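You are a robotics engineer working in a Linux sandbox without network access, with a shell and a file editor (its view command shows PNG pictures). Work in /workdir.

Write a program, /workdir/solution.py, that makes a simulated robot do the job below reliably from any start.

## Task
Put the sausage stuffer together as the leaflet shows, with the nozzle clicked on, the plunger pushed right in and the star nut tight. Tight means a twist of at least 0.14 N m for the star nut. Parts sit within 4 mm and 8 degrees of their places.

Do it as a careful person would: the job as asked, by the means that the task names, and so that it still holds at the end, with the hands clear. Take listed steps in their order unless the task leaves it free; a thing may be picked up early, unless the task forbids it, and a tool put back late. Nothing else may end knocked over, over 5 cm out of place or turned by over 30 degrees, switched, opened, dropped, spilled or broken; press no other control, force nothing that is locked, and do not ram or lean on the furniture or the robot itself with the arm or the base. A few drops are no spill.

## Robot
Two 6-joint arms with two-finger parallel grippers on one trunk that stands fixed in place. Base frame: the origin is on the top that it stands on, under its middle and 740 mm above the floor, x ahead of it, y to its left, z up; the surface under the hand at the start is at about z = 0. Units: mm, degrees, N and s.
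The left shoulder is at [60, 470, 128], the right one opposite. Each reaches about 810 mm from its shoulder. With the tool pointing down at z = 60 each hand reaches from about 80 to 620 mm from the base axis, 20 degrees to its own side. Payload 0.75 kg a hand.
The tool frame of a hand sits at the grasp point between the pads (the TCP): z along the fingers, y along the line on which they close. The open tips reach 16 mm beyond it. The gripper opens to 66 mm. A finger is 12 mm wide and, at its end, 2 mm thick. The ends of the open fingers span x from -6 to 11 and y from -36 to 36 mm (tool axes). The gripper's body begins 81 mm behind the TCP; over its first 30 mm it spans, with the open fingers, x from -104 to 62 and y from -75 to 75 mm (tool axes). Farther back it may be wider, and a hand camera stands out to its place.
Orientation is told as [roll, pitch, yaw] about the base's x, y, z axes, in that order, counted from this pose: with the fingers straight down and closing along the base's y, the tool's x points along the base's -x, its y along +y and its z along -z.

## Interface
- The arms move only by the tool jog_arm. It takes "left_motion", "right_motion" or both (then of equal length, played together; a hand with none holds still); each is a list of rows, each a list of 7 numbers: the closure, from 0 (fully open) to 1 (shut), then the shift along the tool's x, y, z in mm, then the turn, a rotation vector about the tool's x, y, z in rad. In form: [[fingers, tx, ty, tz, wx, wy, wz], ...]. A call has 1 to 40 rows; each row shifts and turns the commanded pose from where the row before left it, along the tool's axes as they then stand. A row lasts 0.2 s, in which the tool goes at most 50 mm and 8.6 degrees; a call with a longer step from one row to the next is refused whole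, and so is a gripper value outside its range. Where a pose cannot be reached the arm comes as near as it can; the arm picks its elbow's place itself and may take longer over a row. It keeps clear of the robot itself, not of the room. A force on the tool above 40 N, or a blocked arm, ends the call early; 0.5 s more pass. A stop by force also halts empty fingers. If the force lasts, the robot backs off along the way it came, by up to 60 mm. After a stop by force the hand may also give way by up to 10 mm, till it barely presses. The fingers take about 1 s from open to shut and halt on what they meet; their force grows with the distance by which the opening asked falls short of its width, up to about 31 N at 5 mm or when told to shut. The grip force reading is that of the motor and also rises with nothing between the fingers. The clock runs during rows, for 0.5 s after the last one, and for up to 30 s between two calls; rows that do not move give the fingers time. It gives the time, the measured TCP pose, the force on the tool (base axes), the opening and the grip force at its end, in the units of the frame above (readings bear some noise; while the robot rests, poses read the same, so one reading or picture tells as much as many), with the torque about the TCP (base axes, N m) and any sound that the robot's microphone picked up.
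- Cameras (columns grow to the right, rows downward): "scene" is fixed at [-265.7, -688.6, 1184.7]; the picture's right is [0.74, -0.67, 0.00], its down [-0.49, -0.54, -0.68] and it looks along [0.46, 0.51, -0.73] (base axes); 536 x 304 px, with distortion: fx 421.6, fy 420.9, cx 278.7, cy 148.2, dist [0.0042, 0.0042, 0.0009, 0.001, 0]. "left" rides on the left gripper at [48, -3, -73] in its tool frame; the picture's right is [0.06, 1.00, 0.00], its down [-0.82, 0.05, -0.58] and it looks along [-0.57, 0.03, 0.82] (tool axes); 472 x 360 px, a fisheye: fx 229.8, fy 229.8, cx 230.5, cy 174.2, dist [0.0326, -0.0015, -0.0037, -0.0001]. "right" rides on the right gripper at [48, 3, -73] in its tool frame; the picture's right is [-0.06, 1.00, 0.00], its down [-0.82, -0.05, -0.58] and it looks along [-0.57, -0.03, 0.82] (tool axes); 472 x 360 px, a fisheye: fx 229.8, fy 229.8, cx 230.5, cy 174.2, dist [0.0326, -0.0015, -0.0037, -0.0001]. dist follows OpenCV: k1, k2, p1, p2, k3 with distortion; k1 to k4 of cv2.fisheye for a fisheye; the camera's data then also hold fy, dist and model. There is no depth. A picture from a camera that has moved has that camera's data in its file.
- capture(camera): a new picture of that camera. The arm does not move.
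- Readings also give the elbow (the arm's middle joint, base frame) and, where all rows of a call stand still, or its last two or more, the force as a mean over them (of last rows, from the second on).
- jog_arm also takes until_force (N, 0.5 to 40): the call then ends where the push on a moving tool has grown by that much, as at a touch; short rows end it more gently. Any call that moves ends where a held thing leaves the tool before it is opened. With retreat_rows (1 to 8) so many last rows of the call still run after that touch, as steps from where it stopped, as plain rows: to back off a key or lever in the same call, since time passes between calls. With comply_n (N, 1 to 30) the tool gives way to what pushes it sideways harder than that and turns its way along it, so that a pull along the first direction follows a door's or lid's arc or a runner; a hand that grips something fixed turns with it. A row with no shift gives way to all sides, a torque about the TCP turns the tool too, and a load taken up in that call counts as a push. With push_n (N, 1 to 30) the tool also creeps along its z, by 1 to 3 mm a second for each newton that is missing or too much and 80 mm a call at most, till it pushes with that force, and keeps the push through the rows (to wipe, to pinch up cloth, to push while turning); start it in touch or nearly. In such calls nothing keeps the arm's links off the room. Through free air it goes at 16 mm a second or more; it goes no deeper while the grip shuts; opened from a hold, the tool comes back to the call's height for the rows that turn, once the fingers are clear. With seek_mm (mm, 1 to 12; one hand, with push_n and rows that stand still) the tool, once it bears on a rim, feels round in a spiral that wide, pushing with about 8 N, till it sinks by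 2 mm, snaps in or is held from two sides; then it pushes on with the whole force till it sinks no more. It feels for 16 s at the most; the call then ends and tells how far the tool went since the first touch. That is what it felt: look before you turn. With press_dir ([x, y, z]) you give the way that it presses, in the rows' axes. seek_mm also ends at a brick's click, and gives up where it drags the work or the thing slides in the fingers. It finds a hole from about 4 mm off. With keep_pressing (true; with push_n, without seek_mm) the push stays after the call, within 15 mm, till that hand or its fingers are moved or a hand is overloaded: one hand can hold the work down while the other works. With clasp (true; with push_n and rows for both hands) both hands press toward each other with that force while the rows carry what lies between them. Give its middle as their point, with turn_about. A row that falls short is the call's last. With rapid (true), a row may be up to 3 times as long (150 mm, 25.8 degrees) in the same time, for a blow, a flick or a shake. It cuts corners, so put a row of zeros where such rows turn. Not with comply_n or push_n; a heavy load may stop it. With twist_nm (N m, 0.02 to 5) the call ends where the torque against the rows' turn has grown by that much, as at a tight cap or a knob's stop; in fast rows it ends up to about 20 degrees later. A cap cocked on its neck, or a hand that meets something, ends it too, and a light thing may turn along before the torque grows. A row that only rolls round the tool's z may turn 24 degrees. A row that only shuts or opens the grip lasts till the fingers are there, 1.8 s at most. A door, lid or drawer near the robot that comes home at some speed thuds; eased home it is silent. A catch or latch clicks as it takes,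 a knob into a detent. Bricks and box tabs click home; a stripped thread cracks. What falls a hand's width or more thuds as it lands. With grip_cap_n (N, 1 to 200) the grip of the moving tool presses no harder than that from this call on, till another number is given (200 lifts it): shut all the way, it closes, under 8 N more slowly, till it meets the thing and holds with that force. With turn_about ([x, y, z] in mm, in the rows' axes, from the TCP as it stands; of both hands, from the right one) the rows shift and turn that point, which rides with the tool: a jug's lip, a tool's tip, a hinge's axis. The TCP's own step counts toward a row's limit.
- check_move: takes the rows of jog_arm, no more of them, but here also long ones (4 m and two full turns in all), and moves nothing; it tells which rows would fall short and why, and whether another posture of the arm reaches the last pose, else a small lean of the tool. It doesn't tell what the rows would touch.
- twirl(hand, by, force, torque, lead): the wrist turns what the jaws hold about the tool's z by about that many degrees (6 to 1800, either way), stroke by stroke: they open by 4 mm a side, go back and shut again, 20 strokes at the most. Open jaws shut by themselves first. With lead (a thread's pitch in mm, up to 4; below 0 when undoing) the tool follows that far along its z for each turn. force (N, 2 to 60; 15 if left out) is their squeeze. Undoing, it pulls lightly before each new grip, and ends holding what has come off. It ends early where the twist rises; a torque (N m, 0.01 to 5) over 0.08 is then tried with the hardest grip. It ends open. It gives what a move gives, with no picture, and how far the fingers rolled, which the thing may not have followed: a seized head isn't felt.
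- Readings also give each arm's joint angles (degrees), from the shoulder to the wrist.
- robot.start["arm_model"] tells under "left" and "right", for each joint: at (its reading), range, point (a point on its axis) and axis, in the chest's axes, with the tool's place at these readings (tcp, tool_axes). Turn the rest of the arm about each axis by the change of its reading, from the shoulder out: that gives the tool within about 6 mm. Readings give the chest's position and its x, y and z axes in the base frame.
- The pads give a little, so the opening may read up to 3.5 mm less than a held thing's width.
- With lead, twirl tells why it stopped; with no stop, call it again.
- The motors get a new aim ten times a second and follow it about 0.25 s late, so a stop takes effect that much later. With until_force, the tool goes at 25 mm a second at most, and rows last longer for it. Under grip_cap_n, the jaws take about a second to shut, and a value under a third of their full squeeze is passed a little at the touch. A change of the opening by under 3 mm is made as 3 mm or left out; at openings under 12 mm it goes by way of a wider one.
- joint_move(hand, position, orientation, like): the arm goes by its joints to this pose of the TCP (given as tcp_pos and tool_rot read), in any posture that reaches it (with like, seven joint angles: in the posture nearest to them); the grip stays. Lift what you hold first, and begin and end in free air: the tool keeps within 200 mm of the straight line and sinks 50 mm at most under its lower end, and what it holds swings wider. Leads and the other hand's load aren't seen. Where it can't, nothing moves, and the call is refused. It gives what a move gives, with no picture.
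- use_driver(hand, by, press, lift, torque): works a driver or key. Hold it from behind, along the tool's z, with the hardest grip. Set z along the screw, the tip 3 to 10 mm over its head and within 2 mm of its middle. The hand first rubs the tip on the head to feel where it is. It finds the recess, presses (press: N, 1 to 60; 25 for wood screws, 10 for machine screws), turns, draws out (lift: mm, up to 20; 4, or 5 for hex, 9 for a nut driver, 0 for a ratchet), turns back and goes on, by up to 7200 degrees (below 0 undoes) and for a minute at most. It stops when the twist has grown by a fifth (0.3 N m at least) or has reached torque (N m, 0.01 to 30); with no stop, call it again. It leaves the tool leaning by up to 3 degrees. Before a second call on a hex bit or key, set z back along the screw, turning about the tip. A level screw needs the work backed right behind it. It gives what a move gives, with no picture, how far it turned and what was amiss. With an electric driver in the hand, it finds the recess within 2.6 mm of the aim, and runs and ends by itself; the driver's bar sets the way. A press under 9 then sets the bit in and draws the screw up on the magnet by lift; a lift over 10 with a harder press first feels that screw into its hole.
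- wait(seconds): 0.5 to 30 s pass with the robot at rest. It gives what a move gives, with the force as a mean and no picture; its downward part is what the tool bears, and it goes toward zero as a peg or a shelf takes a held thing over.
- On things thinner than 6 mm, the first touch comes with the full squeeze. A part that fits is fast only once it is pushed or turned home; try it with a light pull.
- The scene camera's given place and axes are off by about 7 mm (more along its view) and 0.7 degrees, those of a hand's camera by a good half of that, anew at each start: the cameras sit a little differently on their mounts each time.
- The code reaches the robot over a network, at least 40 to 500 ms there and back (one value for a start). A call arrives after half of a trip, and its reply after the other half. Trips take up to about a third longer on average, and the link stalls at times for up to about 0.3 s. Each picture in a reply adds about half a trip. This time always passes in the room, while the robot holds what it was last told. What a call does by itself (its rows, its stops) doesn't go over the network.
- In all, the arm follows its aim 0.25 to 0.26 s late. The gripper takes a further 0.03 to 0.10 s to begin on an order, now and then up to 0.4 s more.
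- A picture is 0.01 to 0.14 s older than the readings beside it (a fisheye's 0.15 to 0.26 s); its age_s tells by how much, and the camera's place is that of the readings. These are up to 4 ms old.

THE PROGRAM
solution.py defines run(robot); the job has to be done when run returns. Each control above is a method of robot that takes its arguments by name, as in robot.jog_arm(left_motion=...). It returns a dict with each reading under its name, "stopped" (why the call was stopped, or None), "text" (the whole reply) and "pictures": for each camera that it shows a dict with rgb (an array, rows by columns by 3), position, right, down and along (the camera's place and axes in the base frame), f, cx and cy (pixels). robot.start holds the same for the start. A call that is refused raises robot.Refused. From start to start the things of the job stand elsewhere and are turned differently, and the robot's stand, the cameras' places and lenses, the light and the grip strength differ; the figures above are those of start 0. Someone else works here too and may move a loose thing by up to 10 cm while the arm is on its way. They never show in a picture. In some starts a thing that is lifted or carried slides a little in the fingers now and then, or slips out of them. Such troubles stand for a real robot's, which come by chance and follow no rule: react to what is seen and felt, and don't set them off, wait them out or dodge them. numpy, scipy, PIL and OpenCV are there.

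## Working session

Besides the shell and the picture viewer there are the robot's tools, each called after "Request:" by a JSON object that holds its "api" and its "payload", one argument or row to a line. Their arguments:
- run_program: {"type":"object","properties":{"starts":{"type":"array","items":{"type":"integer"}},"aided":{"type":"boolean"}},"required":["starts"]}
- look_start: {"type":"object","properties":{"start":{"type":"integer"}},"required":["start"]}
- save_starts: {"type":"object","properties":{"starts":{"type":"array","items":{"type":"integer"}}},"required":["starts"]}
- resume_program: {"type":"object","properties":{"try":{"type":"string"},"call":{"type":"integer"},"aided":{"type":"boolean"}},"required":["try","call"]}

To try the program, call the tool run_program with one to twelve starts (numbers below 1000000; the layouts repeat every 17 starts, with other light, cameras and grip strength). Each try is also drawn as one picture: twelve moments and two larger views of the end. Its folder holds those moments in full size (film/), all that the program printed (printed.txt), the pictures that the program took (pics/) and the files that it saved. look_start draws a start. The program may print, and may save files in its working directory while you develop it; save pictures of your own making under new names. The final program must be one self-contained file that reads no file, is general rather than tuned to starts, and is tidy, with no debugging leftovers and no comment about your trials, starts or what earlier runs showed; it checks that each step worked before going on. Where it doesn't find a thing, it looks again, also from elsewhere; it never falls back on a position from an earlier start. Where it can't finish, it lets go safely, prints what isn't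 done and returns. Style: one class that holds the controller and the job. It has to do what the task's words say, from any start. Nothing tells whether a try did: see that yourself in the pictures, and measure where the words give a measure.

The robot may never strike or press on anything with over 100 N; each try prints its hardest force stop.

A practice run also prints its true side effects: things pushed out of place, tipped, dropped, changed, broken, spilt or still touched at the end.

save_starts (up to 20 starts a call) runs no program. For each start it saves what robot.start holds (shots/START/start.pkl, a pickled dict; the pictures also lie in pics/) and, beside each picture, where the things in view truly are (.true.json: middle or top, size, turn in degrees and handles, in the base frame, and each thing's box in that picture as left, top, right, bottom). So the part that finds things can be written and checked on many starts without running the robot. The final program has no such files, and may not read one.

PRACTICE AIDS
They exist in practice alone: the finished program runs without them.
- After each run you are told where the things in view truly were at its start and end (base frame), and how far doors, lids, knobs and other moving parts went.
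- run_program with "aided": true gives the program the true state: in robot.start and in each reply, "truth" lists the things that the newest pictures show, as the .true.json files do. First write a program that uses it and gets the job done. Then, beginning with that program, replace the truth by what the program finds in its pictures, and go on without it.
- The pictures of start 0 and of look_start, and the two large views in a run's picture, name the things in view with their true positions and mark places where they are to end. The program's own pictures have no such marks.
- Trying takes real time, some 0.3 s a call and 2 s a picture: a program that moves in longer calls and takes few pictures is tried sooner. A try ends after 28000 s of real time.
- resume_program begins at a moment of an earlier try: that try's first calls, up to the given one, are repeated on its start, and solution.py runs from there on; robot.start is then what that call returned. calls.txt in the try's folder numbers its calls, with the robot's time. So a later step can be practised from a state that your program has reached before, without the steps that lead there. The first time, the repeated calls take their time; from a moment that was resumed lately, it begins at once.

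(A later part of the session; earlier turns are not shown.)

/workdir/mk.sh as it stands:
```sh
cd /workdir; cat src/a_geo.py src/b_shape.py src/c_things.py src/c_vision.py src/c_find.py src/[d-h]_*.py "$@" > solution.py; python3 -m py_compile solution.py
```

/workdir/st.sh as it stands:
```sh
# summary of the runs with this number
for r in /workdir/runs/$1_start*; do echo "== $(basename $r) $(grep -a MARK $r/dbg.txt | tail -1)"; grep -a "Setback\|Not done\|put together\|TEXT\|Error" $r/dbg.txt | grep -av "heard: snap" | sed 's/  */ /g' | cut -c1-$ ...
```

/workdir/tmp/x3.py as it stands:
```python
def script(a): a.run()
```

```bash
cd /workdir; sh mk.sh tmp/dbg.py tmp/x3.py; cat src/g_hand.py
```

```text
    def survey(self):
        """Looks over the table for all parts, so that the hands keep clear of them."""
        views = []
        for hand, spot in LOOKOUTS:
            self.park(OTHER[hand])
            views.append(self.look(hand, (*spot, 0), 330, slant=20))
        for name, part in PARTS.items():
            found = search(name, part.heights, views, self.hiders())
            if found:
                self.places[name] = found.pose
                self.note(name, found.pose[:3, 3], heading(found.pose[:, 0]), found.support)

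    def locate(self, name):
        """Searches for a loose part, first where it was last, till it shows in the middle of a picture."""
        hint, lookouts, heights = self.places.pop(name, None), list(LOOKOUTS), PARTS[name].heights
        if hint is not None:
            lookouts.sort(key=lambda lookout: np.linalg.norm(lookout[1] - hint[:2, 3]))
            heights += (hint[2, 3],) * int(hint[2, 3] > heights[-1] + 10)
        for _ in range(2 * len(lookouts)):
            if hint is not None:
                hand, spot = "left" if hint[1, 3] > 0 else "right", hint[:2, 3]
                yaw = heading(hint[:, 0] * np.sign(hint[:3, 0] @ (hint[:3, 3] - SHOULDER[hand])))
            elif lookouts:
                (hand, spot), yaw = lookouts.pop(0), None
            else:
                break
            self.park(OTHER[hand])
            view = self.look(hand, (*spot, 0), 300, yaw if PARTS[name].sides == 1 else None, 15)
            found = search(name, heights, [view], self.hiders())
            hint = found.pose if found else None
            if found:
                self.note("located", view, found, name)
            if found and np.linalg.norm(hint[:2, 3] - spot) < 40:
                self.places[name], self.wood = hint, top_view([view], "wood", 4, [])
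                return
        raise Setback(f"the {name} was not found")

    def orient(self, *hands):
        """Measures these hands against the base, and what they hold against them. Gives the views."""
        views = []
        for hand in hands:
            view = self.snap(hand)
            model = view.pose
            view.slack = view.slack + spread(1.5, 0.4)
            if self.sight_base(view, learn=False):
                self.arms[hand].bias = view.pose @ inv(model)
                self.note("bias", dd(inv(self.tool(hand)) @ self.arms[hand].bias @ self.tool(hand)))
            views.append(view)
        if self.arms[hands[0]].load:
            self.gauge(hands[0], views)
        return views

    def measure(self, name, views, doubt):
        """Measures a part that stands near its known place, and tells whether it was there."""
        found = match(SHAPES[name], self.places[name], views, self.hiders(name) + self.loads(), doubt)
        self.note("part", views, found, name, dd(inv(self.seat(name)) @ found.pose))
        if found.support > 0.5 and found.weight > 15:
            self.places[name] = found.pose
        return found.support > 0.5 and found.weight > 15

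    # ------------------------------------------------------------ taking and holding

    def fingers(self, hand, width):
        """Opens or shuts the grip to this width."""
        arm = self.arms[hand]
        arm.closure = 1 - width / OPENING
        self.reading = self.robot.jog_arm(**{hand + "_motion": [[arm.closure, 0, 0, 0, 0, 0, 0]] * 3})

    def holds(self, name, hand, goals=()):
        """The tool's poses on a part with which a hand can bring it to these poses, the best first."""
        part, options = PARTS[name], []
        facings = [part.facing] if goals or part.sides > 1 else [0, 180]
        for spot, facing, lean in itertools.product(part.spots, facings, range(-10, 41, 5)):
            hold = holding(spot, facing, lean, part.depth)
            cost = abs(spot - part.spots[0]) / 30 + ((lean - part.lean) / 15) ** 2
            options.append(Record(hold=hold, cost=cost + max((self.strain(hand, goal @ hold) for goal in goals), default=0)))
        return sorted((option for option in options if option.cost < np.inf), key=lambda option: option.cost)

    def grips(self, name, hand, place, holds, rolls=(0,)):
        """The ways in which a hand reaches a part at this place with these holds, the best first.

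        `take` is the tool's pose on the lying part; it differs from `hold` by a turn that the part's symmetry allows.
        """
        part, plans = PARTS[name], []
        for option, roll, side in itertools.product(holds, rolls, range(part.sides)):
            take = turn(Z, 360 * side / part.sides) @ turn(X, roll) @ option.hold
            cost = option.cost + (roll / (15 if part.round else 4)) ** 2 + max(self.strain(hand, shift(z=z) @ place @ take) for z in (0, 60))
            if cost < np.inf:
                plans.append(Record(cost=cost, hold=option.hold, take=take, tool=place @ take))
        return sorted(plans, key=lambda plan: plan.cost)

    def first_clear(self, name, hand, plans, least, later=()):
        """The first of these grips that leaves the hand so many mm of room, and more toward the `later` things; or None."""
        gape = PARTS[name].gape
        return next((plan for plan in plans if apart(hand_shapes(plan.tool, gape), later) > least + 12
                     and self.clearance(hand, plan.tool, gape, name, -least - 4) > least), None)

    def plan_grip(self, name, hand, holds, later=()):
        """The best way to take a part from where it lies with one of these holds, or None."""
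        part, place = PARTS[name], self.places[name]
        plans = self.grips(name, hand, place, holds, range(-30, 31, 5) if part.round else range(-20, 21, 5))
        feet = [TIP + (x, side * y, 0) for x in (-8, 0, 8) for y in np.linspace(part.width / 2 + 4, part.gape / 2 + 6, 3) for side in (1, -1)]
        for plan in plans if place[2, 3] - part.depth < 16 else ():
            plan.cost += 20 * plan_at(self.wood, apply(plan.tool, feet)).mean()
        plans = sorted(plans, key=lambda plan: plan.cost)[:80]
        return self.first_clear(name, hand, plans[:30], 6, later) or self.first_clear(name, hand, plans, -4, later)

    def spot(self, name, hand, doubt):
        """Measures a lying part again from where the hand stands, and makes sure that it shows no better elsewhere."""
        view, hiders = self.snap(hand), self.hiders(name)
        found = recognise(name, self.places[name], view, hiders, doubt)
        self.note("spot", view, found, name)
        rival = PARTS[name].sides == 1 and found.support < 0.8 and search(name, [found.pose[2, 3]], [view], hiders)
        outdone = rival and rival.support > found.support + 0.08 and np.linalg.norm((rival.pose - found.pose)[:3, 3]) > 10
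        if outdone or found.weight < 12 or found.support + 0.4 * found.likeness < 0.82:
            raise Setback(f"the {name} has moved")
        self.places[name] = found.pose

    def pick(self, name, hand, plan):
        """Takes a part and lifts it."""
        part, arm = PARTS[name], self.arms[hand]
        self.note("plan", plan.cost, dd(plan.hold), dd(plan.take))
        self.park(OTHER[hand])
        self.fingers(hand, OPENING)
        self.travel(hand, raised(hand, self.places[name] @ plan.take, self.places[name][2, 3] + 85))
        self.spot(name, hand, spread((6, 5, 5), (0.1 if part.round else 3, 2, 3)))
        self.fingers(hand, part.gape)
        for height in (38, 4):
            goal = shift(z=height) @ self.places[name] @ plan.take
            self.glide(hand, goal, speed=15)
            self.settle(hand, goal, TIP, (1.0, 1.5))
            self.spot(name, hand, spread(2, (0.1 if part.round else 1.5, 1, 1.5)))
        arm.touching = True
        self.settle(hand, self.places[name] @ plan.take, TIP, (1.2, 0.8), tries=6)
        self.fingers(hand, 0)
        self.note("shut", self.reading[hand + "_grip_width"], self.reading[hand + "_finger_force"], dd(inv(self.places[name] @ plan.take) @ self.tool(hand)))
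        if abs(self.reading[hand + "_grip_width"] - part.width) > 5:
            raise Setback(f"the {name} is not between the fingers")
        arm.load, arm.grip = name, inv(self.tool(hand)) @ self.places.pop(name) @ plan.take @ inv(plan.hold)
        arm.grip[1, 3], arm.touching = 0, False
        self.glide(hand, shift(z=60) @ self.tool(hand), speed=15)
        self.gauge(hand, [self.snap(hand)])

    def gripping(self, hand):
        return abs(self.reading[hand + "_grip_width"] - PARTS[self.arms[hand].load].width) < 5

    def gauge(self, hand, views):
        """Measures how the held part sits in the fingers."""
        arm = self.arms[hand]
        part, pose = PARTS[arm.load], self.tool(hand) @ arm.grip
        if not self.gripping(hand):
            raise Setback(f"the {arm.load} has slipped out")
        if len(views) == 1:
            views[0].slack = np.zeros((6, 6))
        for scale in (1, 9):
            found = match(SHAPES[arm.load], pose, views, self.hiders(), scale * spread((2.5, 1, 2.5), (0.1 if part.round else 1, 3, 1)))
            self.note("gauge", views, found, arm.load, self.reading[hand + "_grip_width"], dd(inv(pose) @ found.pose))
            if found.support > 0.6:
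                arm.grip = inv(self.tool(hand)) @ found.pose
                return
        raise Setback(f"the {arm.load} does not show in the fingers")

    def held(self, hand, seat):
        """The held part's pose in the axes of a seat."""
        return inv(seat) @ self.tool(hand) @ self.arms[hand].grip

    def bring(self, hand, goal, point=(0, 0, 0), within=(0.7, 1.5)):
        """Brings a point of the held part to where it is in this pose."""
        grip = self.arms[hand].grip
        if np.linalg.norm(apply(self.held(hand, goal), point) - point) > 5:
            self.glide(hand, goal @ inv(grip), speed=10)
        self.settle(hand, goal @ inv(grip), apply(grip, point), within)
        self.note("bring", dd(self.held(hand, goal)), apply(self.held(hand, goal), point) - point, self.reading[hand + "_force"])

    def release(self, hand, width=None):
        """Lets go of the held part and draws the hand up from it."""
        arm, here = self.arms[hand], self.tool(hand)
        name, arm.load = arm.load, None
        self.places[name] = here @ arm.grip
        self.press(hand, here, TIP, np.zeros(3))
        self.fingers(hand, width or PARTS[name].gape)
        self.withdraw(hand)

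    def withdraw(self, hand):
        """Draws a hand straight up into free air, where it opens if it is empty."""
        arm, here = self.arms[hand], self.tool(hand)
        arm.touching, arm.way_out = False, None
        self.glide(hand, raised(hand, here, min(here[2, 3] + 70, 170)), speed=12)
        if not arm.load:
            self.fingers(hand, OPENING)

    def bare_poses(self, name, hands):
        """Poses for a part on the bare table, with their margins: between the arms for two hands, else on the hand's own side."""
        part, views, poses = PARTS[name], [], []
        middle = np.array([290, 320 * np.mean([SIDE[hand] for hand in hands]), 0])
        for hand, ahead in zip(hands, (-40, 40)):
            self.park(OTHER[hand])
            views.append(self.look(hand, middle + ahead * X, 380, slant=20))
        bare = cv2.morphologyEx(np.uint8(top_view(views, "table", 0, self.hiders(name)) > 0.4), cv2.MORPH_CLOSE, np.ones((3, 3)))
        room = cv2.distanceTransform(bare, cv2.DIST_L2, 3) * CELL
        for x, y in middle[:2] + list(itertools.product(range(-165, 166, 15), range(-150, 151, 15))):
            for yaw in range(0, 360 // part.sides, 15) if plan_at(room, (x, y))[0] > 30 else ():
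                pose = shift(x, y, part.heights[0]) @ turn(Z, yaw)
                poses.append((pose, min(plan_at(room, apply(pose, SHAPES[name].skin[::3])).min(), plan_at(room, (x, y))[0] - 25)))
        return [(pose, margin) for pose, margin in poses if margin > 5]

    def free_spot(self, name, giver, gives, taker, takes, later=()):
        """The giver's grip on a part at a free spot, where the taker can have it with one of its holds."""
        poses, options = self.bare_poses(name, (giver, taker)), []
        for k in np.random.default_rng(0).permutation(len(poses))[:2400 // PARTS[name].sides]:
            pose, margin = poses[k]
            given = self.grips(name, giver, pose, gives)
            taken = given and self.grips(name, taker, pose, takes)
            if taken:
                options.append((40 / margin + given[0].cost + taken[0].cost, given[:15], taken[:15]))
        for least in (9, 0):
            for cost, given, taken in sorted(options, key=lambda option: option[0])[:120]:
                plan = self.first_clear(name, giver, given, least)
                if plan and self.first_clear(name, taker, taken, least, later):
                    self.note("relay", cost, least, dd(plan.tool @ inv(plan.hold)), dd(plan.hold))
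                    return plan
        raise Setback(f"there is no room to lay the {name} down")

    def fetch(self, name, hand, goals):
        """Gets a part into a hand, so that it can bring it to these poses; if need be, the other hand passes it on."""
        arm, other, holds = self.arms[hand], OTHER[hand], self.holds(name, hand, goals)
        if not holds:
            raise Setback(f"the place of the {name} is out of reach")
        if arm.load:
            self.park(other)
            self.gauge(hand, [self.snap(hand)])
            if max(self.strain(hand, goal @ inv(arm.grip)) for goal in goals) < np.inf:
                return
            self.pass_on(name, hand, hand, holds)
        for _ in range(3):
            if not self.arms[other].load:
                self.locate(name)
                plan = self.plan_grip(name, hand, holds)
                if plan and (plan.cost < holds[0].cost + 10 or not self.plan_grip(name, other, self.holds(name, other))):
                    return self.pick(name, hand, plan)
            self.pass_on(name, other, hand, holds)
        raise Setback(f"the {name} cannot be passed on")

    def pass_on(self, name, hand, taker, holds, later=()):
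        """Lays a part on a free spot of the table, where the taker can have it with one of these holds."""
        arm = self.arms[hand]
        if arm.load:
            plans = [Record(hold=inv(arm.grip), cost=0.0)]
        else:
            plans = filter(None, (self.plan_grip(name, hand, [option]) for option in self.holds(name, hand)))
            plans = sorted(plans, key=lambda plan: plan.cost)[:10]
        if not plans:
            raise Setback(f"the {name} lies out of reach")
        spot = self.free_spot(name, hand, plans, taker, holds[:8], later)
        if not arm.load:
            self.pick(name, hand, next(plan for plan in plans if plan.hold is spot.hold))
        self.lay_down(hand, spot.tool @ inv(spot.hold))

    def lay_down(self, hand, pose):
        """Lays the held part on the table in this pose."""
        arm = self.arms[hand]
        self.park(OTHER[hand])
        self.travel(hand, shift(z=65) @ pose @ inv(arm.grip))
        self.orient(hand)
        self.bring(hand, shift(z=45) @ pose, within=(3, 4))
        self.bring(hand, shift(z=7) @ pose, within=(3, 3))
        self.sink(hand, arm.grip[:3, 3], pose[2, 3] - 2, 2)
        self.note("laid", dd(self.held(hand, pose)))
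        self.release(hand)
```

```bash
cd /workdir; cat src/d_arm.py src/e_motion.py src/f_look.py
```

```text
# ---------------------------------------------------------------- the arms

SIDE = {"left": 1, "right": -1}
OTHER = {"left": "right", "right": "left"}
SHOULDER = {"left": np.array([60.0, 470, 128]), "right": np.array([60.0, -470, 128])}
LINKS = (((0, 0, 0), Z), ((0, 0, 0), Y), ((60, 0, 300), Y), ((0, 0, 200), Z), ((0, 0, 100), Y), ((0, 0, 199.7), Z))
JOINT_RANGE = np.array([[-60, -60, 22, -120, 12, -165], [79, 66, 143, 120, 122, 165]])
JOINT_PLAY = np.array([0.12, 0.55, 0.28, 0.12, 0.12, 0.12])    # how far friction holds a joint behind its aim
STIFFNESS = np.array([1300, 4500, 4500, 1000, 2700, 170])    # N mm for each degree behind the aim
OPENING = 66.0
SWING = 40.0    # how far the hand turns to either side in a stroke on the nut
ATTEMPTS = 7
TIP = np.array([4.0, 0.0, 16.0])    # the middle of the fingers' ends, in tool axes
# The calibration's numbers: each arm's joint offsets and camera mount, then the base's pose.
UNCALIBRATED = np.diag(np.r_[np.tile(np.r_[np.radians([1.5, 0.7, 0.8, 2.5, 2, 2]) ** 2, np.diag(spread(0.7, 0.35))], 2),
                             np.diag(spread((300, 300, 0.5), (0.1, 0.1, 30)))])
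WOBBLE = spread(0.7, 0.2)    # what the calibration leaves unexplained in a camera's pose
LOOKOUTS = (("right", (220, -90)), ("right", (460, -270)), ("left", (470, 340)), ("left", (230, 400)), ("left", (200, 190)))
HAND_CAMERA = shift(48, 0, -73) @ turn(Y, -35)


def chain(hand, joints):
    """The tool's pose at these joint angles, and the twist (per rad) of each joint."""
    pose, twists = frame(origin=SHOULDER[hand]), []
    for (offset, axis), value in zip(LINKS, joints):
        axis = -SIDE[hand] * axis if axis[2] else axis
        pose = pose @ shift(*offset) @ turn(axis, value)
        axis = pose[:3, :3] @ axis
        twists.append(np.r_[np.cross(pose[:3, 3], axis), axis])
    return pose, np.array(twists).T


def joints_for(hand, pose):
    """The joint angles, elbow up, that bring the tool to this pose or as near as they can."""
    upper, fore, crank = np.hypot(60, 300), 300.0, np.arctan2(60, 300)
    wrist = apply(pose, (0, 0, -199.7)) - SHOULDER[hand]
    bend = np.arccos(np.clip((wrist @ wrist - upper ** 2 - fore ** 2) / (2 * upper * fore), -1, 1))
    lean = np.arctan2(np.hypot(*wrist[:2]), wrist[2]) - np.arctan2(fore * np.sin(bend), upper + fore * np.cos(bend))
    waist = np.arctan2(wrist[1], wrist[0])
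    rest = (turn(Z, np.degrees(waist)) @ turn(Y, np.degrees(lean + bend)))[:3, :3].T @ pose[:3, :3]
    sign = -SIDE[hand]
    return np.degrees([sign * waist, lean - crank, bend + crank, sign * np.arctan2(rest[1, 2], rest[0, 2]),
                       np.arccos(np.clip(rest[2, 2], -1, 1)), sign * np.arctan2(rest[2, 1], -rest[2, 0])])


def raised(hand, pose, height):
    """The pose lifted to at least this height, and drawn in as far as the arm's reach asks for."""
    inward, pose = unit((SHOULDER[hand] - pose[:3, 3]) * (1, 1, 0)), shift(z=max(0, height - pose[2, 3])) @ pose
    for _ in range(40):
        if joints_for(hand, pose)[2] > JOINT_RANGE[0, 2] + 2:
            break
        pose = shift(*5 * inward) @ pose
    return pose


def finger_shapes(tool, width):
    return [(FINGERS[side], tool @ shift(y=side * width / 2)) for side in (1, -1)]


def hand_shapes(tool, width):
    return finger_shapes(tool, width) + [(WRIST, tool)]


def upright(origin, yaw=0.0, lean=0.0):
    """A tool pose with the fingers down, facing `yaw`, and leaning them that way by `lean`."""
    return frame(origin=origin) @ turn(Z, yaw) @ turn(Y, 180 - lean)


def holding(spot, yaw, lean, depth):
    """The tool's pose on a part that it takes at this x, with the fingertips so far below the part's middle."""
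    beyond = (depth - 4.5 * abs(np.sin(np.radians(lean)))) / np.cos(np.radians(lean))
    return upright((spot, 0, 0), yaw, lean) @ shift(-TIP[0], 0, beyond - TIP[2])


def looking_at(target, distance, yaw, slant, roll=0.0):
    """The tool pose whose camera sees the target from that far, `slant` off the vertical."""
    return upright(target, yaw, slant) @ turn(Z, roll) @ shift(z=-distance) @ inv(HAND_CAMERA)


# ---------------------------------------------------------------- the controller and the job

class Setback(Exception):
    """Something went wrong that another attempt may mend."""


class Assembler:
    """Drives both arms, keeps track of the things on the table and does the job."""

    def __init__(self, robot):
        self.robot = robot
        self.reading = robot.start
        self.arms = {hand: Record(closure=0.0, lag=np.zeros(6), offsets=np.zeros(6), seats=[], mount=np.eye(4),
                                  bias=np.eye(4), load=None, grip=None, touching=False, way_out=None) for hand in SIDE}
        self.sightings = []
        self.doubt = UNCALIBRATED
        self.places = {}
        self.clicked = False
        self.wood = np.zeros(TABLE.shape[:2], np.float32)

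    # ------------------------------------------------------------ moving

    def joints(self, hand):
        rotation = Rotation.from_euler("xyz", self.reading[hand + "_tool_rot"], degrees=True).as_matrix()
        return joints_for(hand, frame(rotation, self.reading[hand + "_tcp_pos"]) @ turn(Y, 180))

    def tool(self, hand):
        """Where the tool truly is, as far as the calibration knows."""
        arm = self.arms[hand]
        return arm.bias @ chain(hand, self.joints(hand) + arm.offsets)[0]

    def joints_at(self, hand, pose):
        """What the joints read when the tool truly is at this pose."""
        arm = self.arms[hand]
        return joints_for(hand, inv(arm.bias) @ pose) - arm.offsets

    def strain(self, hand, pose):
        """How ill a tool pose suits the arm: near a joint's limit or full stretch it moves less well."""
        joints = joints_for(hand, pose) - self.arms[hand].offsets
        room = min((joints - JOINT_RANGE[0]).min(), (JOINT_RANGE[1] - joints).min())
        return np.inf if room < 3 else (max(0, 12 - room) / 8) ** 2 + (max(0, 70 - joints[2]) / 22) ** 2

    def drive(self, hand, aims):
        """Aims the joints at each of these angles in turn, one row each."""
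        arm, start = self.arms[hand], self.joints(hand)
        poses = [chain(hand, aim)[0] for aim in (start + arm.lag, *aims)]
        rows = [[arm.closure, *map(float, untwist(inv(first) @ second))] for first, second in zip(poses, poses[1:])]
        for first in range(0, len(rows), 40):
            self.reading = self.robot.jog_arm(**{hand + "_motion": rows[first:first + 40]})
            self.clicked |= "heard: snap" in self.reading["text"]
            if self.reading["stopped"]:
                break
        stopped = self.reading["stopped"]
        if "out of reach" in self.reading["text"] and abs(aims[-1] - self.joints(hand)).max() > 4:
            stopped = f"the {hand} arm falls short"
        arm.lag = np.zeros(6) if stopped else aims[-1] - self.joints(hand)
        if stopped:
            raise Setback(stopped)
        if not arm.touching:    # in free air, any lag beyond the play is sag, which stays made up for
            arm.lag = np.clip(arm.lag, -JOINT_PLAY, JOINT_PLAY)

    def glide(self, hand, goal, straight=True, speed=30.0, point=(0, 0, 0)):
        """One eased move at up to `speed` mm a row, with the friction taken up; a point of the tool goes straight."""
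        arm, here, pivot = self.arms[hand], self.tool(hand), shift(*point)
        start, end = self.joints(hand), self.joints_at(hand, goal)

        def path(shares):
            if straight:
                return np.array([self.joints_at(hand, between(here @ pivot, goal @ pivot, share) @ inv(pivot)) for share in shares])
            return start + np.outer(shares, end - start)

        poses = [chain(hand, joints)[0] for joints in path(np.linspace(0, 1, 7))]
        steps = np.array([untwist(inv(first) @ second) for first, second in zip(poses, poses[1:])])
        rows = 9.5 * max(np.linalg.norm(steps[:, :3], axis=1).max() / speed,
                         np.linalg.norm(steps[:, 3:], axis=1).max() / np.radians(min(7.0, speed / 3)))
        aims = path(0.5 - 0.5 * np.cos(np.linspace(0, np.pi, int(rows) + 2)))
        lag, lags = arm.lag, []
        for step in np.diff(aims, axis=0):
            wanted = np.where(abs(step) > 0.03, np.sign(step) * JOINT_PLAY, np.clip(lag, -JOINT_PLAY, JOINT_PLAY))
            lag = lag + np.clip(wanted - lag, -1.5, 1.5)
            lags.append(lag)
        self.drive(hand, aims[1:] + lags)

    def settle(self, hand, goal, point=(0, 0, 0), within=(1.0, 1.0), tries=10, spare=0.6):
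        """Nudges the joints till a point of the tool is at its goal, within so many mm level and in height.

        The shoulder, which sticks the most, is left alone unless it is off by over `spare` degrees.
        """
        arm = self.arms[hand]
        for _ in range(tries):
            here, joints = self.tool(hand), self.joints(hand)
            miss = apply(goal, point) - apply(here, point)
            twisted = untwist(goal @ inv(here))[3:]
            if np.hypot(*miss[:2]) < within[0] and abs(miss[2]) < within[1] and np.degrees(np.linalg.norm(twisted)) < 1.2:
                return True
            weights = np.r_[1, 1, within[0] / within[1], 60, 60, 60]
            effect = adjoint(shift(*-apply(here, point))) @ chain(hand, joints)[1] * weights[:, None]
            step = np.degrees(np.linalg.lstsq(effect, np.r_[miss, twisted] * weights, rcond=1e-4)[0])
            if abs(step[1]) < spare:
                step = np.degrees(np.linalg.lstsq(effect * [1, 0, 1, 1, 1, 1], np.r_[miss, twisted] * weights, rcond=1e-4)[0])
            step = np.clip(step, -3, 3)
            lag = np.clip(arm.lag, -JOINT_PLAY, JOINT_PLAY)
            self.drive(hand, [joints + 0.85 * step + np.where(abs(step) > 0.04, 0.4 * lag + 0.6 * np.sign(step) * JOINT_PLAY, lag)])
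        return False

    def press(self, hand, pose, point, force):
        """Aims the tool at a pose, and beyond it by as much as makes a point of it push with this force."""
        joints = self.joints_at(hand, pose)
        effect = adjoint(shift(*-apply(pose, point))) @ chain(hand, joints)[1]
        start, end = self.joints(hand) + self.arms[hand].lag, joints + force @ effect[:3] / STIFFNESS
        self.drive(hand, np.linspace(start, end, int(abs(end - start).max() / 0.7) + 3)[1:])

    def sink(self, hand, point, height, limit=6.0, sideways=(0, 0, 0)):
        """Lowers a point of the tool by the shoulder alone, which keeps it on an almost plumb line.

        Tells whether it got down to the height before it bore on something with about `limit` N.
        """
        arm, here = self.arms[hand], self.tool(hand)
        effect = adjoint(shift(*-apply(here, point))) @ chain(hand, self.joints(hand))[1]
        aim = self.joints(hand) + sideways @ effect[:3] / STIFFNESS
        aim[1] = self.joints(hand)[1] + np.clip(arm.lag[1], 0, JOINT_PLAY[1])
        reach, arm.touching, free_lag = -effect[2, 1], True, JOINT_PLAY[1] + 0.7
        while apply(self.tool(hand), point)[2] > height + 0.3:
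            before = self.joints(hand)[1]
            aim[1] += np.degrees(np.clip(apply(self.tool(hand), point)[2] - height, 1.5, 3) / reach)
            self.drive(hand, [aim])
            self.note("  sink", apply(self.tool(hand), point) - apply(here, point), arm.lag[1], self.reading[hand + "_force"])
            if self.joints(hand)[1] > before + 0.1:
                free_lag = min(free_lag, max(arm.lag[1], JOINT_PLAY[1]))
            if arm.lag[1] > free_lag + limit * reach / STIFFNESS[1]:
                return False
        return True

    def clearance(self, hand, pose, width, but=None, floor=REST_HEIGHT):
        """How far the hand at this pose, opened so wide, and its load stay from the floor, the things and the other hand."""
        arm, other = self.arms[hand], OTHER[hand]
        own = hand_shapes(pose, width) + ([(SHAPES[arm.load], pose @ arm.grip)] if arm.load else [])
        others = [*self.hiders(but), *self.loads(hand), *self.fingers_of(other), (WRIST, self.tool(other)), (TRUNK, np.eye(4))]
        lowest = min(apply(place, np.concatenate(body.corners))[:, 2].min() for body, place in own)
        return min(lowest - floor, apart(own, others))

    def travel(self, hand, goal):
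        """Goes to a pose in free air, over the top of whatever is in the way."""
        arm = self.arms[hand]
        arm.bias, arm.touching = np.eye(4), False
        here, width, routes = self.tool(hand), self.reading[hand + "_grip_width"], []
        for height in (0, 140, 180, 220, 260, 300):
            ends = [raised(hand, pose, height) for pose in (here, goal)]
            clear = min(self.clearance(hand, chain(hand, joints + arm.offsets)[0], width)
                        for joints in np.linspace(*[self.joints_at(hand, end) for end in ends], 14))
            routes.append((min(clear, 20), -height, ends))
            if clear >= 20:
                break
        for stop, straight in zip((*max(routes, key=lambda route: route[:2])[2], goal), (True, False, True)):
            step = untwist(inv(self.tool(hand)) @ stop)
            if np.linalg.norm(step[:3]) > 8 or np.linalg.norm(step[3:]) > 0.05:
                self.glide(hand, stop, straight, 25.0 if arm.load else 40.0)

    def park(self, hand):
        self.travel(hand, upright((300, SIDE[hand] * 440, 260)))

    # ------------------------------------------------------------ looking

    def hiders(self, but=None):
        """The things that stand in known places, as (shape, pose) pairs."""
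        return [(SHAPES[name], pose) for name, pose in self.places.items() if name != but]

    def loads(self, but=None):
        """What the hands hold, as (shape, pose) pairs."""
        return [(SHAPES[arm.load], self.tool(hand) @ arm.grip) for hand, arm in self.arms.items() if arm.load and hand != but]

    def fingers_of(self, hand):
        return finger_shapes(self.tool(hand), self.reading[hand + "_grip_width"])

    def camera_model(self, view):
        """The camera's pose by the calibration, and how the calibration's numbers move it."""
        arm = self.arms[view.hand]
        tool, twists = chain(view.hand, view.joints + arm.offsets)
        seat = twist(np.median(arm.seats, axis=0)) if arm.seats else np.eye(4)
        pose = tool @ inv(seat) @ view.on_hand @ arm.mount
        effect = np.zeros((6, 30))
        first = 0 if view.hand == "left" else 12
        effect[:, first:first + 12] = np.c_[adjoint(inv(pose)) @ twists, np.eye(6)]
        effect[:, 24:] = -adjoint(inv(pose) @ self.places.get("base", np.eye(4)))
        return pose, effect

    def calibrate(self):
        """Fits the joints' offsets, the cameras' mounts and the base's pose to all sightings of the base."""
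        prior = np.linalg.inv(UNCALIBRATED)
        for round_ in range(4):
            base = self.places["base"]
            level = shift(*base[:2, 3], BASE_HEIGHT) @ turn(Z, heading(base[:, 0]))
            state = np.r_[np.concatenate([np.r_[np.radians(arm.offsets), untwist(arm.mount)] for arm in self.arms.values()]),
                          untwist(inv(level) @ base)]
            information, pull = prior.copy(), -prior @ state
            for view in self.sightings:
                pose, effect = self.camera_model(view)
                miss = untwist(inv(pose) @ base @ view.from_base)
                weight = view.certainty / (1 + (round_ > 0) * miss @ view.certainty @ miss / 20)
                information, pull = information + effect.T @ weight @ effect, pull + effect.T @ weight @ miss
            step = np.linalg.solve(information, pull)
            for arm, part in zip(self.arms.values(), step[:24].reshape(2, 12)):
                arm.offsets, arm.mount = arm.offsets + np.degrees(part[:6]), arm.mount @ twist(part[6:])
            self.places["base"] = base @ twist(step[24:])
        self.doubt = np.linalg.inv(information)

    def snap(self, hand):
        """A picture from a hand at rest, with its camera's pose by the calibration.

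        Where the fingertips show in a hand's first pictures tells how its camera is seated.
        """
        arm = self.arms[hand]
        self.reading, arm.bias = self.robot.wait(seconds=0.5), np.eye(4)
        view = make_view(self.robot.capture(camera=hand)["pictures"][hand])
        view.hand, view.joints = hand, self.joints(hand)
        view.on_hand = inv(chain(hand, view.joints)[0]) @ view.read
        if len(arm.seats) < 7 and not arm.load:
            own = Record(**vars(view), pose=view.on_hand, slack=np.zeros((6, 6)))
            found = match(fingertips(self.reading[hand + "_grip_width"]), np.eye(4), [own], [], spread(4, 0.2))
            self.note("fingers", found.support, dd(found.pose))
            arm.seats += [untwist(found.pose)] * int(found.support > 0.7)
        view.pose, effect = self.camera_model(view)
        view.slack = effect @ self.doubt @ effect.T + WOBBLE
        for body, pose in self.fingers_of(hand) + self.fingers_of(OTHER[hand]) + [(GRIPPER_BODY, self.tool(OTHER[hand]))]:
            block_out(view, body, pose, 4)
        return view

    def sight_base(self, view, learn=True):
        """Corrects a view's pose by the base's edges in it, and tells whether they were found."""
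        base, slack = self.places["base"], view.slack
        carry = adjoint(inv(base) @ view.pose)
        view.slack = np.zeros((6, 6))
        found = match(SHAPES["base"], base, [view], self.hiders("base") + self.loads(), carry @ slack @ carry.T * 2)
        view.slack = slack
        self.note('base', view, found)
        if found.support < 0.5 or found.weight < 40:
            return False
        information = carry.T @ found.information @ carry
        view.from_base = inv(found.pose) @ view.pose
        view.certainty = np.linalg.inv(np.eye(6) + information @ WOBBLE) @ information
        view.slack = np.linalg.inv(information + np.linalg.inv(slack)) + spread(0.1, 0.03)
        if learn:
            self.sightings.append(Record(**{key: vars(view)[key] for key in ("hand", "joints", "on_hand", "from_base", "certainty")}))
            self.calibrate()
        view.pose = self.places["base"] @ view.from_base
        return True

    def aim_at(self, hand, target, distance, yaw=None, slant=30.0, roll=0.0):
        """Goes to the reachable, clear pose that comes nearest to the wanted view of a point."""
        target = np.array(target, float)
        yaw = heading(target - SHOULDER[hand]) if yaw is None else yaw
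        options = sorted(itertools.product(range(-180, 180, 15), range(0, 71, 10), (1.0, 1.1, 1.2, 1.35, 1.5, 1.8)),
                         key=lambda o: abs(o[0]) / 40 + abs(o[1] - slant) / 20 + (o[2] - 1) * 5)
        wrist = inv(self.tool(OTHER[hand]))
        for swing, lean, farther in options:
            pose = looking_at(target, distance * farther, yaw + swing, lean, roll)
            in_sight = not hidden(WRIST, (wrist @ pose @ HAND_CAMERA)[:3, 3], apply(wrist, [target]), 0.0)[0]
            if self.strain(hand, pose) < 4 and in_sight and self.clearance(hand, pose, OPENING) > 25:
                self.note("aim", swing, lean, distance * farther)
                return self.travel(hand, pose)
        raise Setback("there is no way to look at a place")

    def look(self, hand, *aim, **more):
        """Goes to see a point (as for `aim_at`), and takes a picture."""
        self.aim_at(hand, *aim, **more)
        view = self.snap(hand)
        if "base" in self.places:
            self.sight_base(view)
        return view

    def find_base(self):
        """Finds the base and the leaflet, and calibrates each arm by looking at the base from many sides."""
        views = []
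        for hand in SIDE:
            self.park(hand)
        for hand, spot, yaw in (("left", (430, 60), -25), ("right", (430, 0), 25), ("left", (450, 220), 0), ("right", (450, -160), 0)):
            view = self.look(hand, (*spot, 0), 370, yaw, 30)
            found = search("base", [BASE_HEIGHT], [view], [])
            if found and found.support > 0.6 and found.weight > 100:
                self.places["base"] = found.pose
                view.slack = WOBBLE
                self.sight_base(view)
                break
            self.park(hand)
        else:
            raise Setback("the base was not found")
        for hand in (hand, OTHER[hand]):
            for along, distance, swing, slant, roll in ((0, 330, 0, 40, 0), (40, 280, -45, 30, 0), (70, 240, 40, 35, 15), (90, 220, 0, 15, -20),
                                                        (60, 240, 10, 55, 20), (70, 220, -25, 45, -25), (50, 250, 60, 20, 0)):
                target = apply(self.places["base"], (-SIDE[hand] * along, -10, 40))
                views.append(self.look(hand, target, distance, heading(target - SHOULDER[hand]) + SIDE[hand] * (swing + 20), slant, roll))
            self.park(hand)
        found = search("leaflet", [0], views, self.hiders())
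        if found:
            self.places["leaflet"] = found.pose
```

Request:
{"api": "run_program", "payload": {
  "starts": [4,1,3,6,8,10],
  "aided": true
}}

```text
start 4: the program ran to its end; ended at 1741 s after 970 calls; force stops 0; side effects: none; picture: runs/030_start4/film.png
truly, at the start (base frame, mm): stuffer barrel middle [100.0, 159.0, 42.0], turned 22.0 degrees; plunger middle [123.0, -172.0, 33.0], turned -117.0 degrees; stuffer lever middle [394.0, -205.0, 6.0], turned -175.0 degrees; sausage nozzle middle [195.0, 370.0, 30.0], turned -108.0 degrees; star nut middle [376.0, 300.0, 11.0], turned 18.0 degrees; nozzle rest middle [195.0, 364.0, 13.0], turned -88.0 degrees; leaflet middle [608.0, 157.0, 133.0], turned -90.0 degrees; barrel rest middle [96.0, 159.0, 15.0], turned -68.0 degrees; lever rest middle [380.0, -290.0, 8.0], turned 180.0 degrees
truly, at the end (base frame, mm): stuffer barrel middle [320.0, 119.0, 68.0], turned -179.0 degrees; plunger middle [320.0, 58.0, 68.0], turned -90.0 degrees; stuffer lever middle [300.0, -21.0, 78.0], turned 144.0 degrees; sausage nozzle middle [320.0, 225.0, 68.0], turned -180.0 degrees; star nut middle [390.0, -85.0, 93.0], turned 162.0 degrees; nozzle rest middle [192.0, 362.0, 13.0], turned -102.0 degrees; lever rest middle [380.0, -290.0, 8.0], turned 180.0 degrees; meat basin middle [580.0, 580.0, 36.0], turned -90.0 degrees; plunger rest middle [126.0, -165.0, 14.0], turned -118.0 degrees; barrel rest middle [96.0, 160.0, 15.0], turned -68.0 degrees

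start 1: the program ran to its end; ended at 1742 s after 868 calls; force stops 0; side effects: none; picture: runs/030_start1/film.png
truly, at the start (base frame, mm): stuffer barrel middle [238.0, 155.0, 42.0], turned 30.0 degrees; plunger middle [207.0, -64.0, 33.0], turned -109.0 degrees; stuffer lever middle [388.0, -239.0, 8.0], turned -69.0 degrees; sausage nozzle middle [289.0, 354.0, 30.0], turned -108.0 degrees; star nut middle [447.0, 273.0, 11.0], turned 78.0 degrees; nozzle rest middle [289.0, 348.0, 13.0], turned -88.0 degrees; plunger rest middle [210.0, -57.0, 14.0], turned -109.0 degrees; barrel rest middle [234.0, 155.0, 15.0], turned -60.0 degrees; lever rest middle [411.0, -235.0, 8.0], turned -169.0 degrees; leaflet middle [693.0, -14.0, 133.0], turned -89.0 degrees
truly, at the end (base frame, mm): stuffer barrel middle [419.0, 119.0, 68.0], turned -1.0 degrees; plunger middle [420.0, 58.0, 68.0], turned -90.0 degrees; stuffer lever middle [401.0, -19.0, 78.0], turned 143.0 degrees; sausage nozzle middle [419.0, 225.0, 68.0], turned -179.0 degrees; star nut middle [490.0, -85.0, 93.0], turned 93.0 degrees; nozzle rest middle [289.0, 348.0, 13.0], turned -88.0 degrees; lever rest middle [410.0, -235.0, 8.0], turned -169.0 degrees; barrel rest middle [234.0, 155.0, 15.0], turned -60.0 degrees

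start 3: the program ran to its end; ended at 1394 s after 918 calls; force stops 0; side effects: none; picture: runs/030_start3/film.png
truly, at the start (base frame, mm): stuffer barrel middle [271.0, 120.0, 42.0], turned 2.0 degrees; plunger middle [296.0, -127.0, 33.0], turned -96.0 degrees; stuffer lever middle [434.0, -319.0, 6.0], turned 108.0 degrees; sausage nozzle middle [367.0, 385.0, 30.0], turned -99.0 degrees; star nut middle [489.0, 254.0, 11.0], turned -128.0 degrees; nozzle rest middle [368.0, 380.0, 13.0], turned -79.0 degrees; barrel rest middle [267.0, 121.0, 15.0], turned -88.0 degrees; plunger rest middle [297.0, -119.0, 14.0], turned -96.0 degrees; leaflet middle [681.0, 48.0, 133.0], turned -81.0 degrees; lever rest middle [546.0, -272.0, 8.0], turned 175.0 degrees
truly, at the end (base frame, mm): stuffer barrel middle [419.0, 119.0, 68.0], turned -1.0 degrees; plunger middle [420.0, 59.0, 68.0], turned -90.0 degrees; stuffer lever middle [401.0, -19.0, 78.0], turned 143.0 degrees; sausage nozzle middle [419.0, 225.0, 68.0], turned -3.0 degrees; star nut middle [490.0, -85.0, 93.0], turned 148.0 degrees; nozzle rest middle [368.0, 380.0, 13.0], turned -79.0 degrees; lever rest middle [546.0, -272.0, 8.0], turned 175.0 degrees; plunger rest middle [297.0, -119.0, 14.0], turned -96.0 degrees; barrel rest middle [268.0, 121.0, 15.0], turned -88.0 degrees

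start 6: the program ran to its end; ended at 1362 s after 849 calls; force stops 0; side effects: none; picture: runs/030_start6/film.png
truly, at the start (base frame, mm): stuffer barrel middle [224.0, 174.0, 42.0], turned 21.0 degrees; plunger middle [223.0, -130.0, 33.0], turned -115.0 degrees; stuffer lever middle [480.0, -390.0, 8.0], turned -141.0 degrees; sausage nozzle middle [268.0, 372.0, 30.0], turned -141.0 degrees; star nut middle [458.0, 276.0, 11.0], turned 172.0 degrees; plunger rest middle [226.0, -123.0, 14.0], turned -115.0 degrees; nozzle rest middle [265.0, 367.0, 13.0], turned -121.0 degrees; barrel rest middle [220.0, 174.0, 15.0], turned -69.0 degrees; leaflet middle [662.0, 73.0, 133.0], turned -83.0 degrees; lever rest middle [551.0, -314.0, 8.0], turned -167.0 degrees
truly, at the end (base frame, mm): stuffer barrel middle [419.0, 119.0, 68.0], turned -1.0 degrees; plunger middle [419.0, 58.0, 68.0], turned -90.0 degrees; stuffer lever middle [399.0, -21.0, 78.0], turned 144.0 degrees; sausage nozzle middle [419.0, 225.0, 68.0], turned -2.0 degrees; star nut middle [490.0, -85.0, 93.0], turned -89.0 degrees; nozzle rest middle [265.0, 367.0, 13.0], turned -123.0 degrees; barrel rest middle [220.0, 174.0, 15.0], turned -69.0 degrees; lever rest middle [551.0, -314.0, 8.0], turned -167.0 degrees; plunger rest middle [226.0, -123.0, 14.0], turned -115.0 degrees

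start 8: the program ran to its end; ended at 1284 s after 884 calls; force stops 0; side effects: none; picture: runs/030_start8/film.png
truly, at the start (base frame, mm): stuffer barrel middle [226.0, 270.0, 42.0], turned 13.0 degrees; plunger middle [308.0, -53.0, 33.0], turned -78.0 degrees; stuffer lever middle [487.0, -272.0, 6.0], turned 174.0 degrees; sausage nozzle middle [402.0, 488.0, 30.0], turned -80.0 degrees; star nut middle [512.0, 366.0, 11.0], turned 94.0 degrees; barrel rest middle [222.0, 272.0, 15.0], turned -77.0 degrees; nozzle rest middle [405.0, 483.0, 13.0], turned -61.0 degrees
truly, at the end (base frame, mm): stuffer barrel middle [421.0, 219.0, 68.0], turned -1.0 degrees; plunger middle [420.0, 158.0, 68.0], turned -90.0 degrees; stuffer lever middle [400.0, 80.0, 78.0], turned 144.0 degrees; sausage nozzle middle [421.0, 325.0, 68.0], turned -1.0 degrees; star nut middle [490.0, 15.0, 93.0], turned 147.0 degrees; nozzle rest middle [405.0, 483.0, 13.0], turned -61.0 degrees; barrel rest middle [224.0, 272.0, 15.0], turned -77.0 degrees; lever rest middle [480.0, -190.0, 8.0], turned 180.0 degrees

start 10: the program ran to its end; ended at 1544 s after 894 calls; force stops 0; side effects: none; picture: runs/030_start10/film.png
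truly, at the start (base frame, mm): stuffer barrel middle [250.0, 193.0, 42.0], turned 34.0 degrees; plunger middle [184.0, -123.0, 33.0], turned -52.0 degrees; stuffer lever middle [443.0, -280.0, 7.0], turned -60.0 degrees; sausage nozzle middle [386.0, 302.0, 30.0], turned -82.0 degrees; star nut middle [438.0, 386.0, 11.0], turned -140.0 degrees; plunger rest middle [179.0, -117.0, 14.0], turned -52.0 degrees; barrel rest middle [246.0, 193.0, 15.0], turned -56.0 degrees; nozzle rest middle [389.0, 298.0, 13.0], turned -62.0 degrees; lever rest middle [505.0, -295.0, 8.0], turned -154.0 degrees; leaflet middle [673.0, 120.0, 133.0], turned -85.0 degrees
truly, at the end (base frame, mm): stuffer barrel middle [420.0, 119.0, 68.0], turned -1.0 degrees; plunger middle [420.0, 58.0, 68.0], turned -90.0 degrees; stuffer lever middle [400.0, -22.0, 78.0], turned 144.0 degrees; sausage nozzle middle [420.0, 225.0, 68.0], turned 0.0 degrees; star nut middle [490.0, -85.0, 93.0], turned 146.0 degrees; nozzle rest middle [388.0, 298.0, 13.0], turned -63.0 degrees; barrel rest middle [246.0, 193.0, 15.0], turned -56.0 degrees; lever rest middle [505.0, -295.0, 8.0], turned -154.0 degrees; plunger rest middle [177.0, -120.0, 14.0], turned -53.0 degrees
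```

```bash
cd /workdir; sh st.sh 030; cat runs/030_start4/printed.txt | head; ls runs/030_start4 | head -30
```

```text
== 030_start1 MARK tighten_nut call 867 t=1736
 [419] TEXT stopped in row 7 (right hand): the held thing left the tool; the commanded pose is now the measured one ['stopped in r
Setback while putting the lever on: stopped in row 7 (right hand): the held thing left the tool; the commanded pose is now the mea
The stuffer is put together.
== 030_start10 MARK tighten_nut call 893 t=1538
The stuffer is put together.
== 030_start3 MARK tighten_nut call 917 t=1389
Setback while moving the nut aside: the nut has moved
The stuffer is put together.
== 030_start4 MARK tighten_nut call 969 t=1735
Setback while moving the nut aside: the nut does not show in the fingers
Setback while moving the nut aside: the nut does not show in the fingers
Setback while moving the nut aside: the nut does not show in the fingers
Setback while clicking the nozzle on: the nozzle is not between the fingers
 [345] TEXT None ["right hand out of reach, approached as far as the arm can: row 3 (row 3: the arm would meet the robot's body; s
 [346] TEXT None ["right hand out of reach, approached as far as the arm can: row 1 (row 1: the arm would meet the robot's body; s
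 [347] TEXT None ["right hand out of reach, approached as far as the arm can: row 1 (row 1: the arm would meet the robot's body; s
 [348] TEXT None ["right hand out of reach, approached as far as the arm can: row 1 (row 1: the arm would meet the robot's body; s
 [349] TEXT None ["right hand out of reach, approached as far as the arm can: row 1 (row 1: the arm would meet the robot's body; s
 [350] TEXT None ["right hand out of reach, approached as far as the arm can: row 1 (row 1: the arm would meet the robot's body; s
 [351] TEXT None ["right hand out of reach, approached as far as the arm can: row 1 (row 1: the arm would meet the robot's body; s
 [352] TEXT None ["right hand out of reach, approached as far as the arm can: row 1 (row 1: the arm would meet the robot's body; s
 [353] TEXT None ["right hand out of reach, approached as far as the arm can: row 1 (row 1: the arm would meet the robot's body; s
 [354] TEXT None ["right hand out of reach, approached as far as the arm can: row 1 (row 1: the arm would meet the robot's body; s
 [355] TEXT None ["right hand out of reach, approached as far as the arm can: row 1 (row 1: the arm would meet the robot's body; s
 [358] TEXT None ["right hand out of reach, approached as far as the arm can: row 1 (row 1: the arm would meet the robot's body; s
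Setback while putting the plunger in: the right arm falls short
 [363] TEXT None ["right hand out of reach, approached as far as the arm can: row 2 (row 2: the arm would meet the robot's body; s
Setback while putting the plunger in: the right arm falls short
 [395] TEXT None ["right hand out of reach, approached as far as the arm can: row 6 (row 6: the arm would meet the robot's body; s
Setback while putting the lever on: the lever does not go down on the pin
 [954] TEXT None ["right hand out of reach, approached as far as the arm can: row 1 (row 1: the arm can't take that pose from this
The stuffer is put together.
== 030_start6 MARK tighten_nut call 848 t=1356
Setback while moving the nut aside: the nut has moved
The stuffer is put together.
== 030_start8 MARK tighten_nut call 883 t=1278
Setback while putting the lever on: the lever does not sit in its place
The stuffer is put together.
calls.txt
dbg.txt
film
film.png
log.pkl
pics
printed.txt
solution.py
state_check_nozzle.pkl
state_clear_nut.pkl
state_find_base.pkl
state_fit_barrel.pkl
state_fit_lever.pkl
state_fit_nozzle.pkl
state_fit_plunger.pkl
state_leverheld.pkl
state_nutheld.pkl
state_plungerheld.pkl
state_push_plunger.pkl
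state_start_nut.pkl
state_survey.pkl
state_tighten_nut.pkl
```

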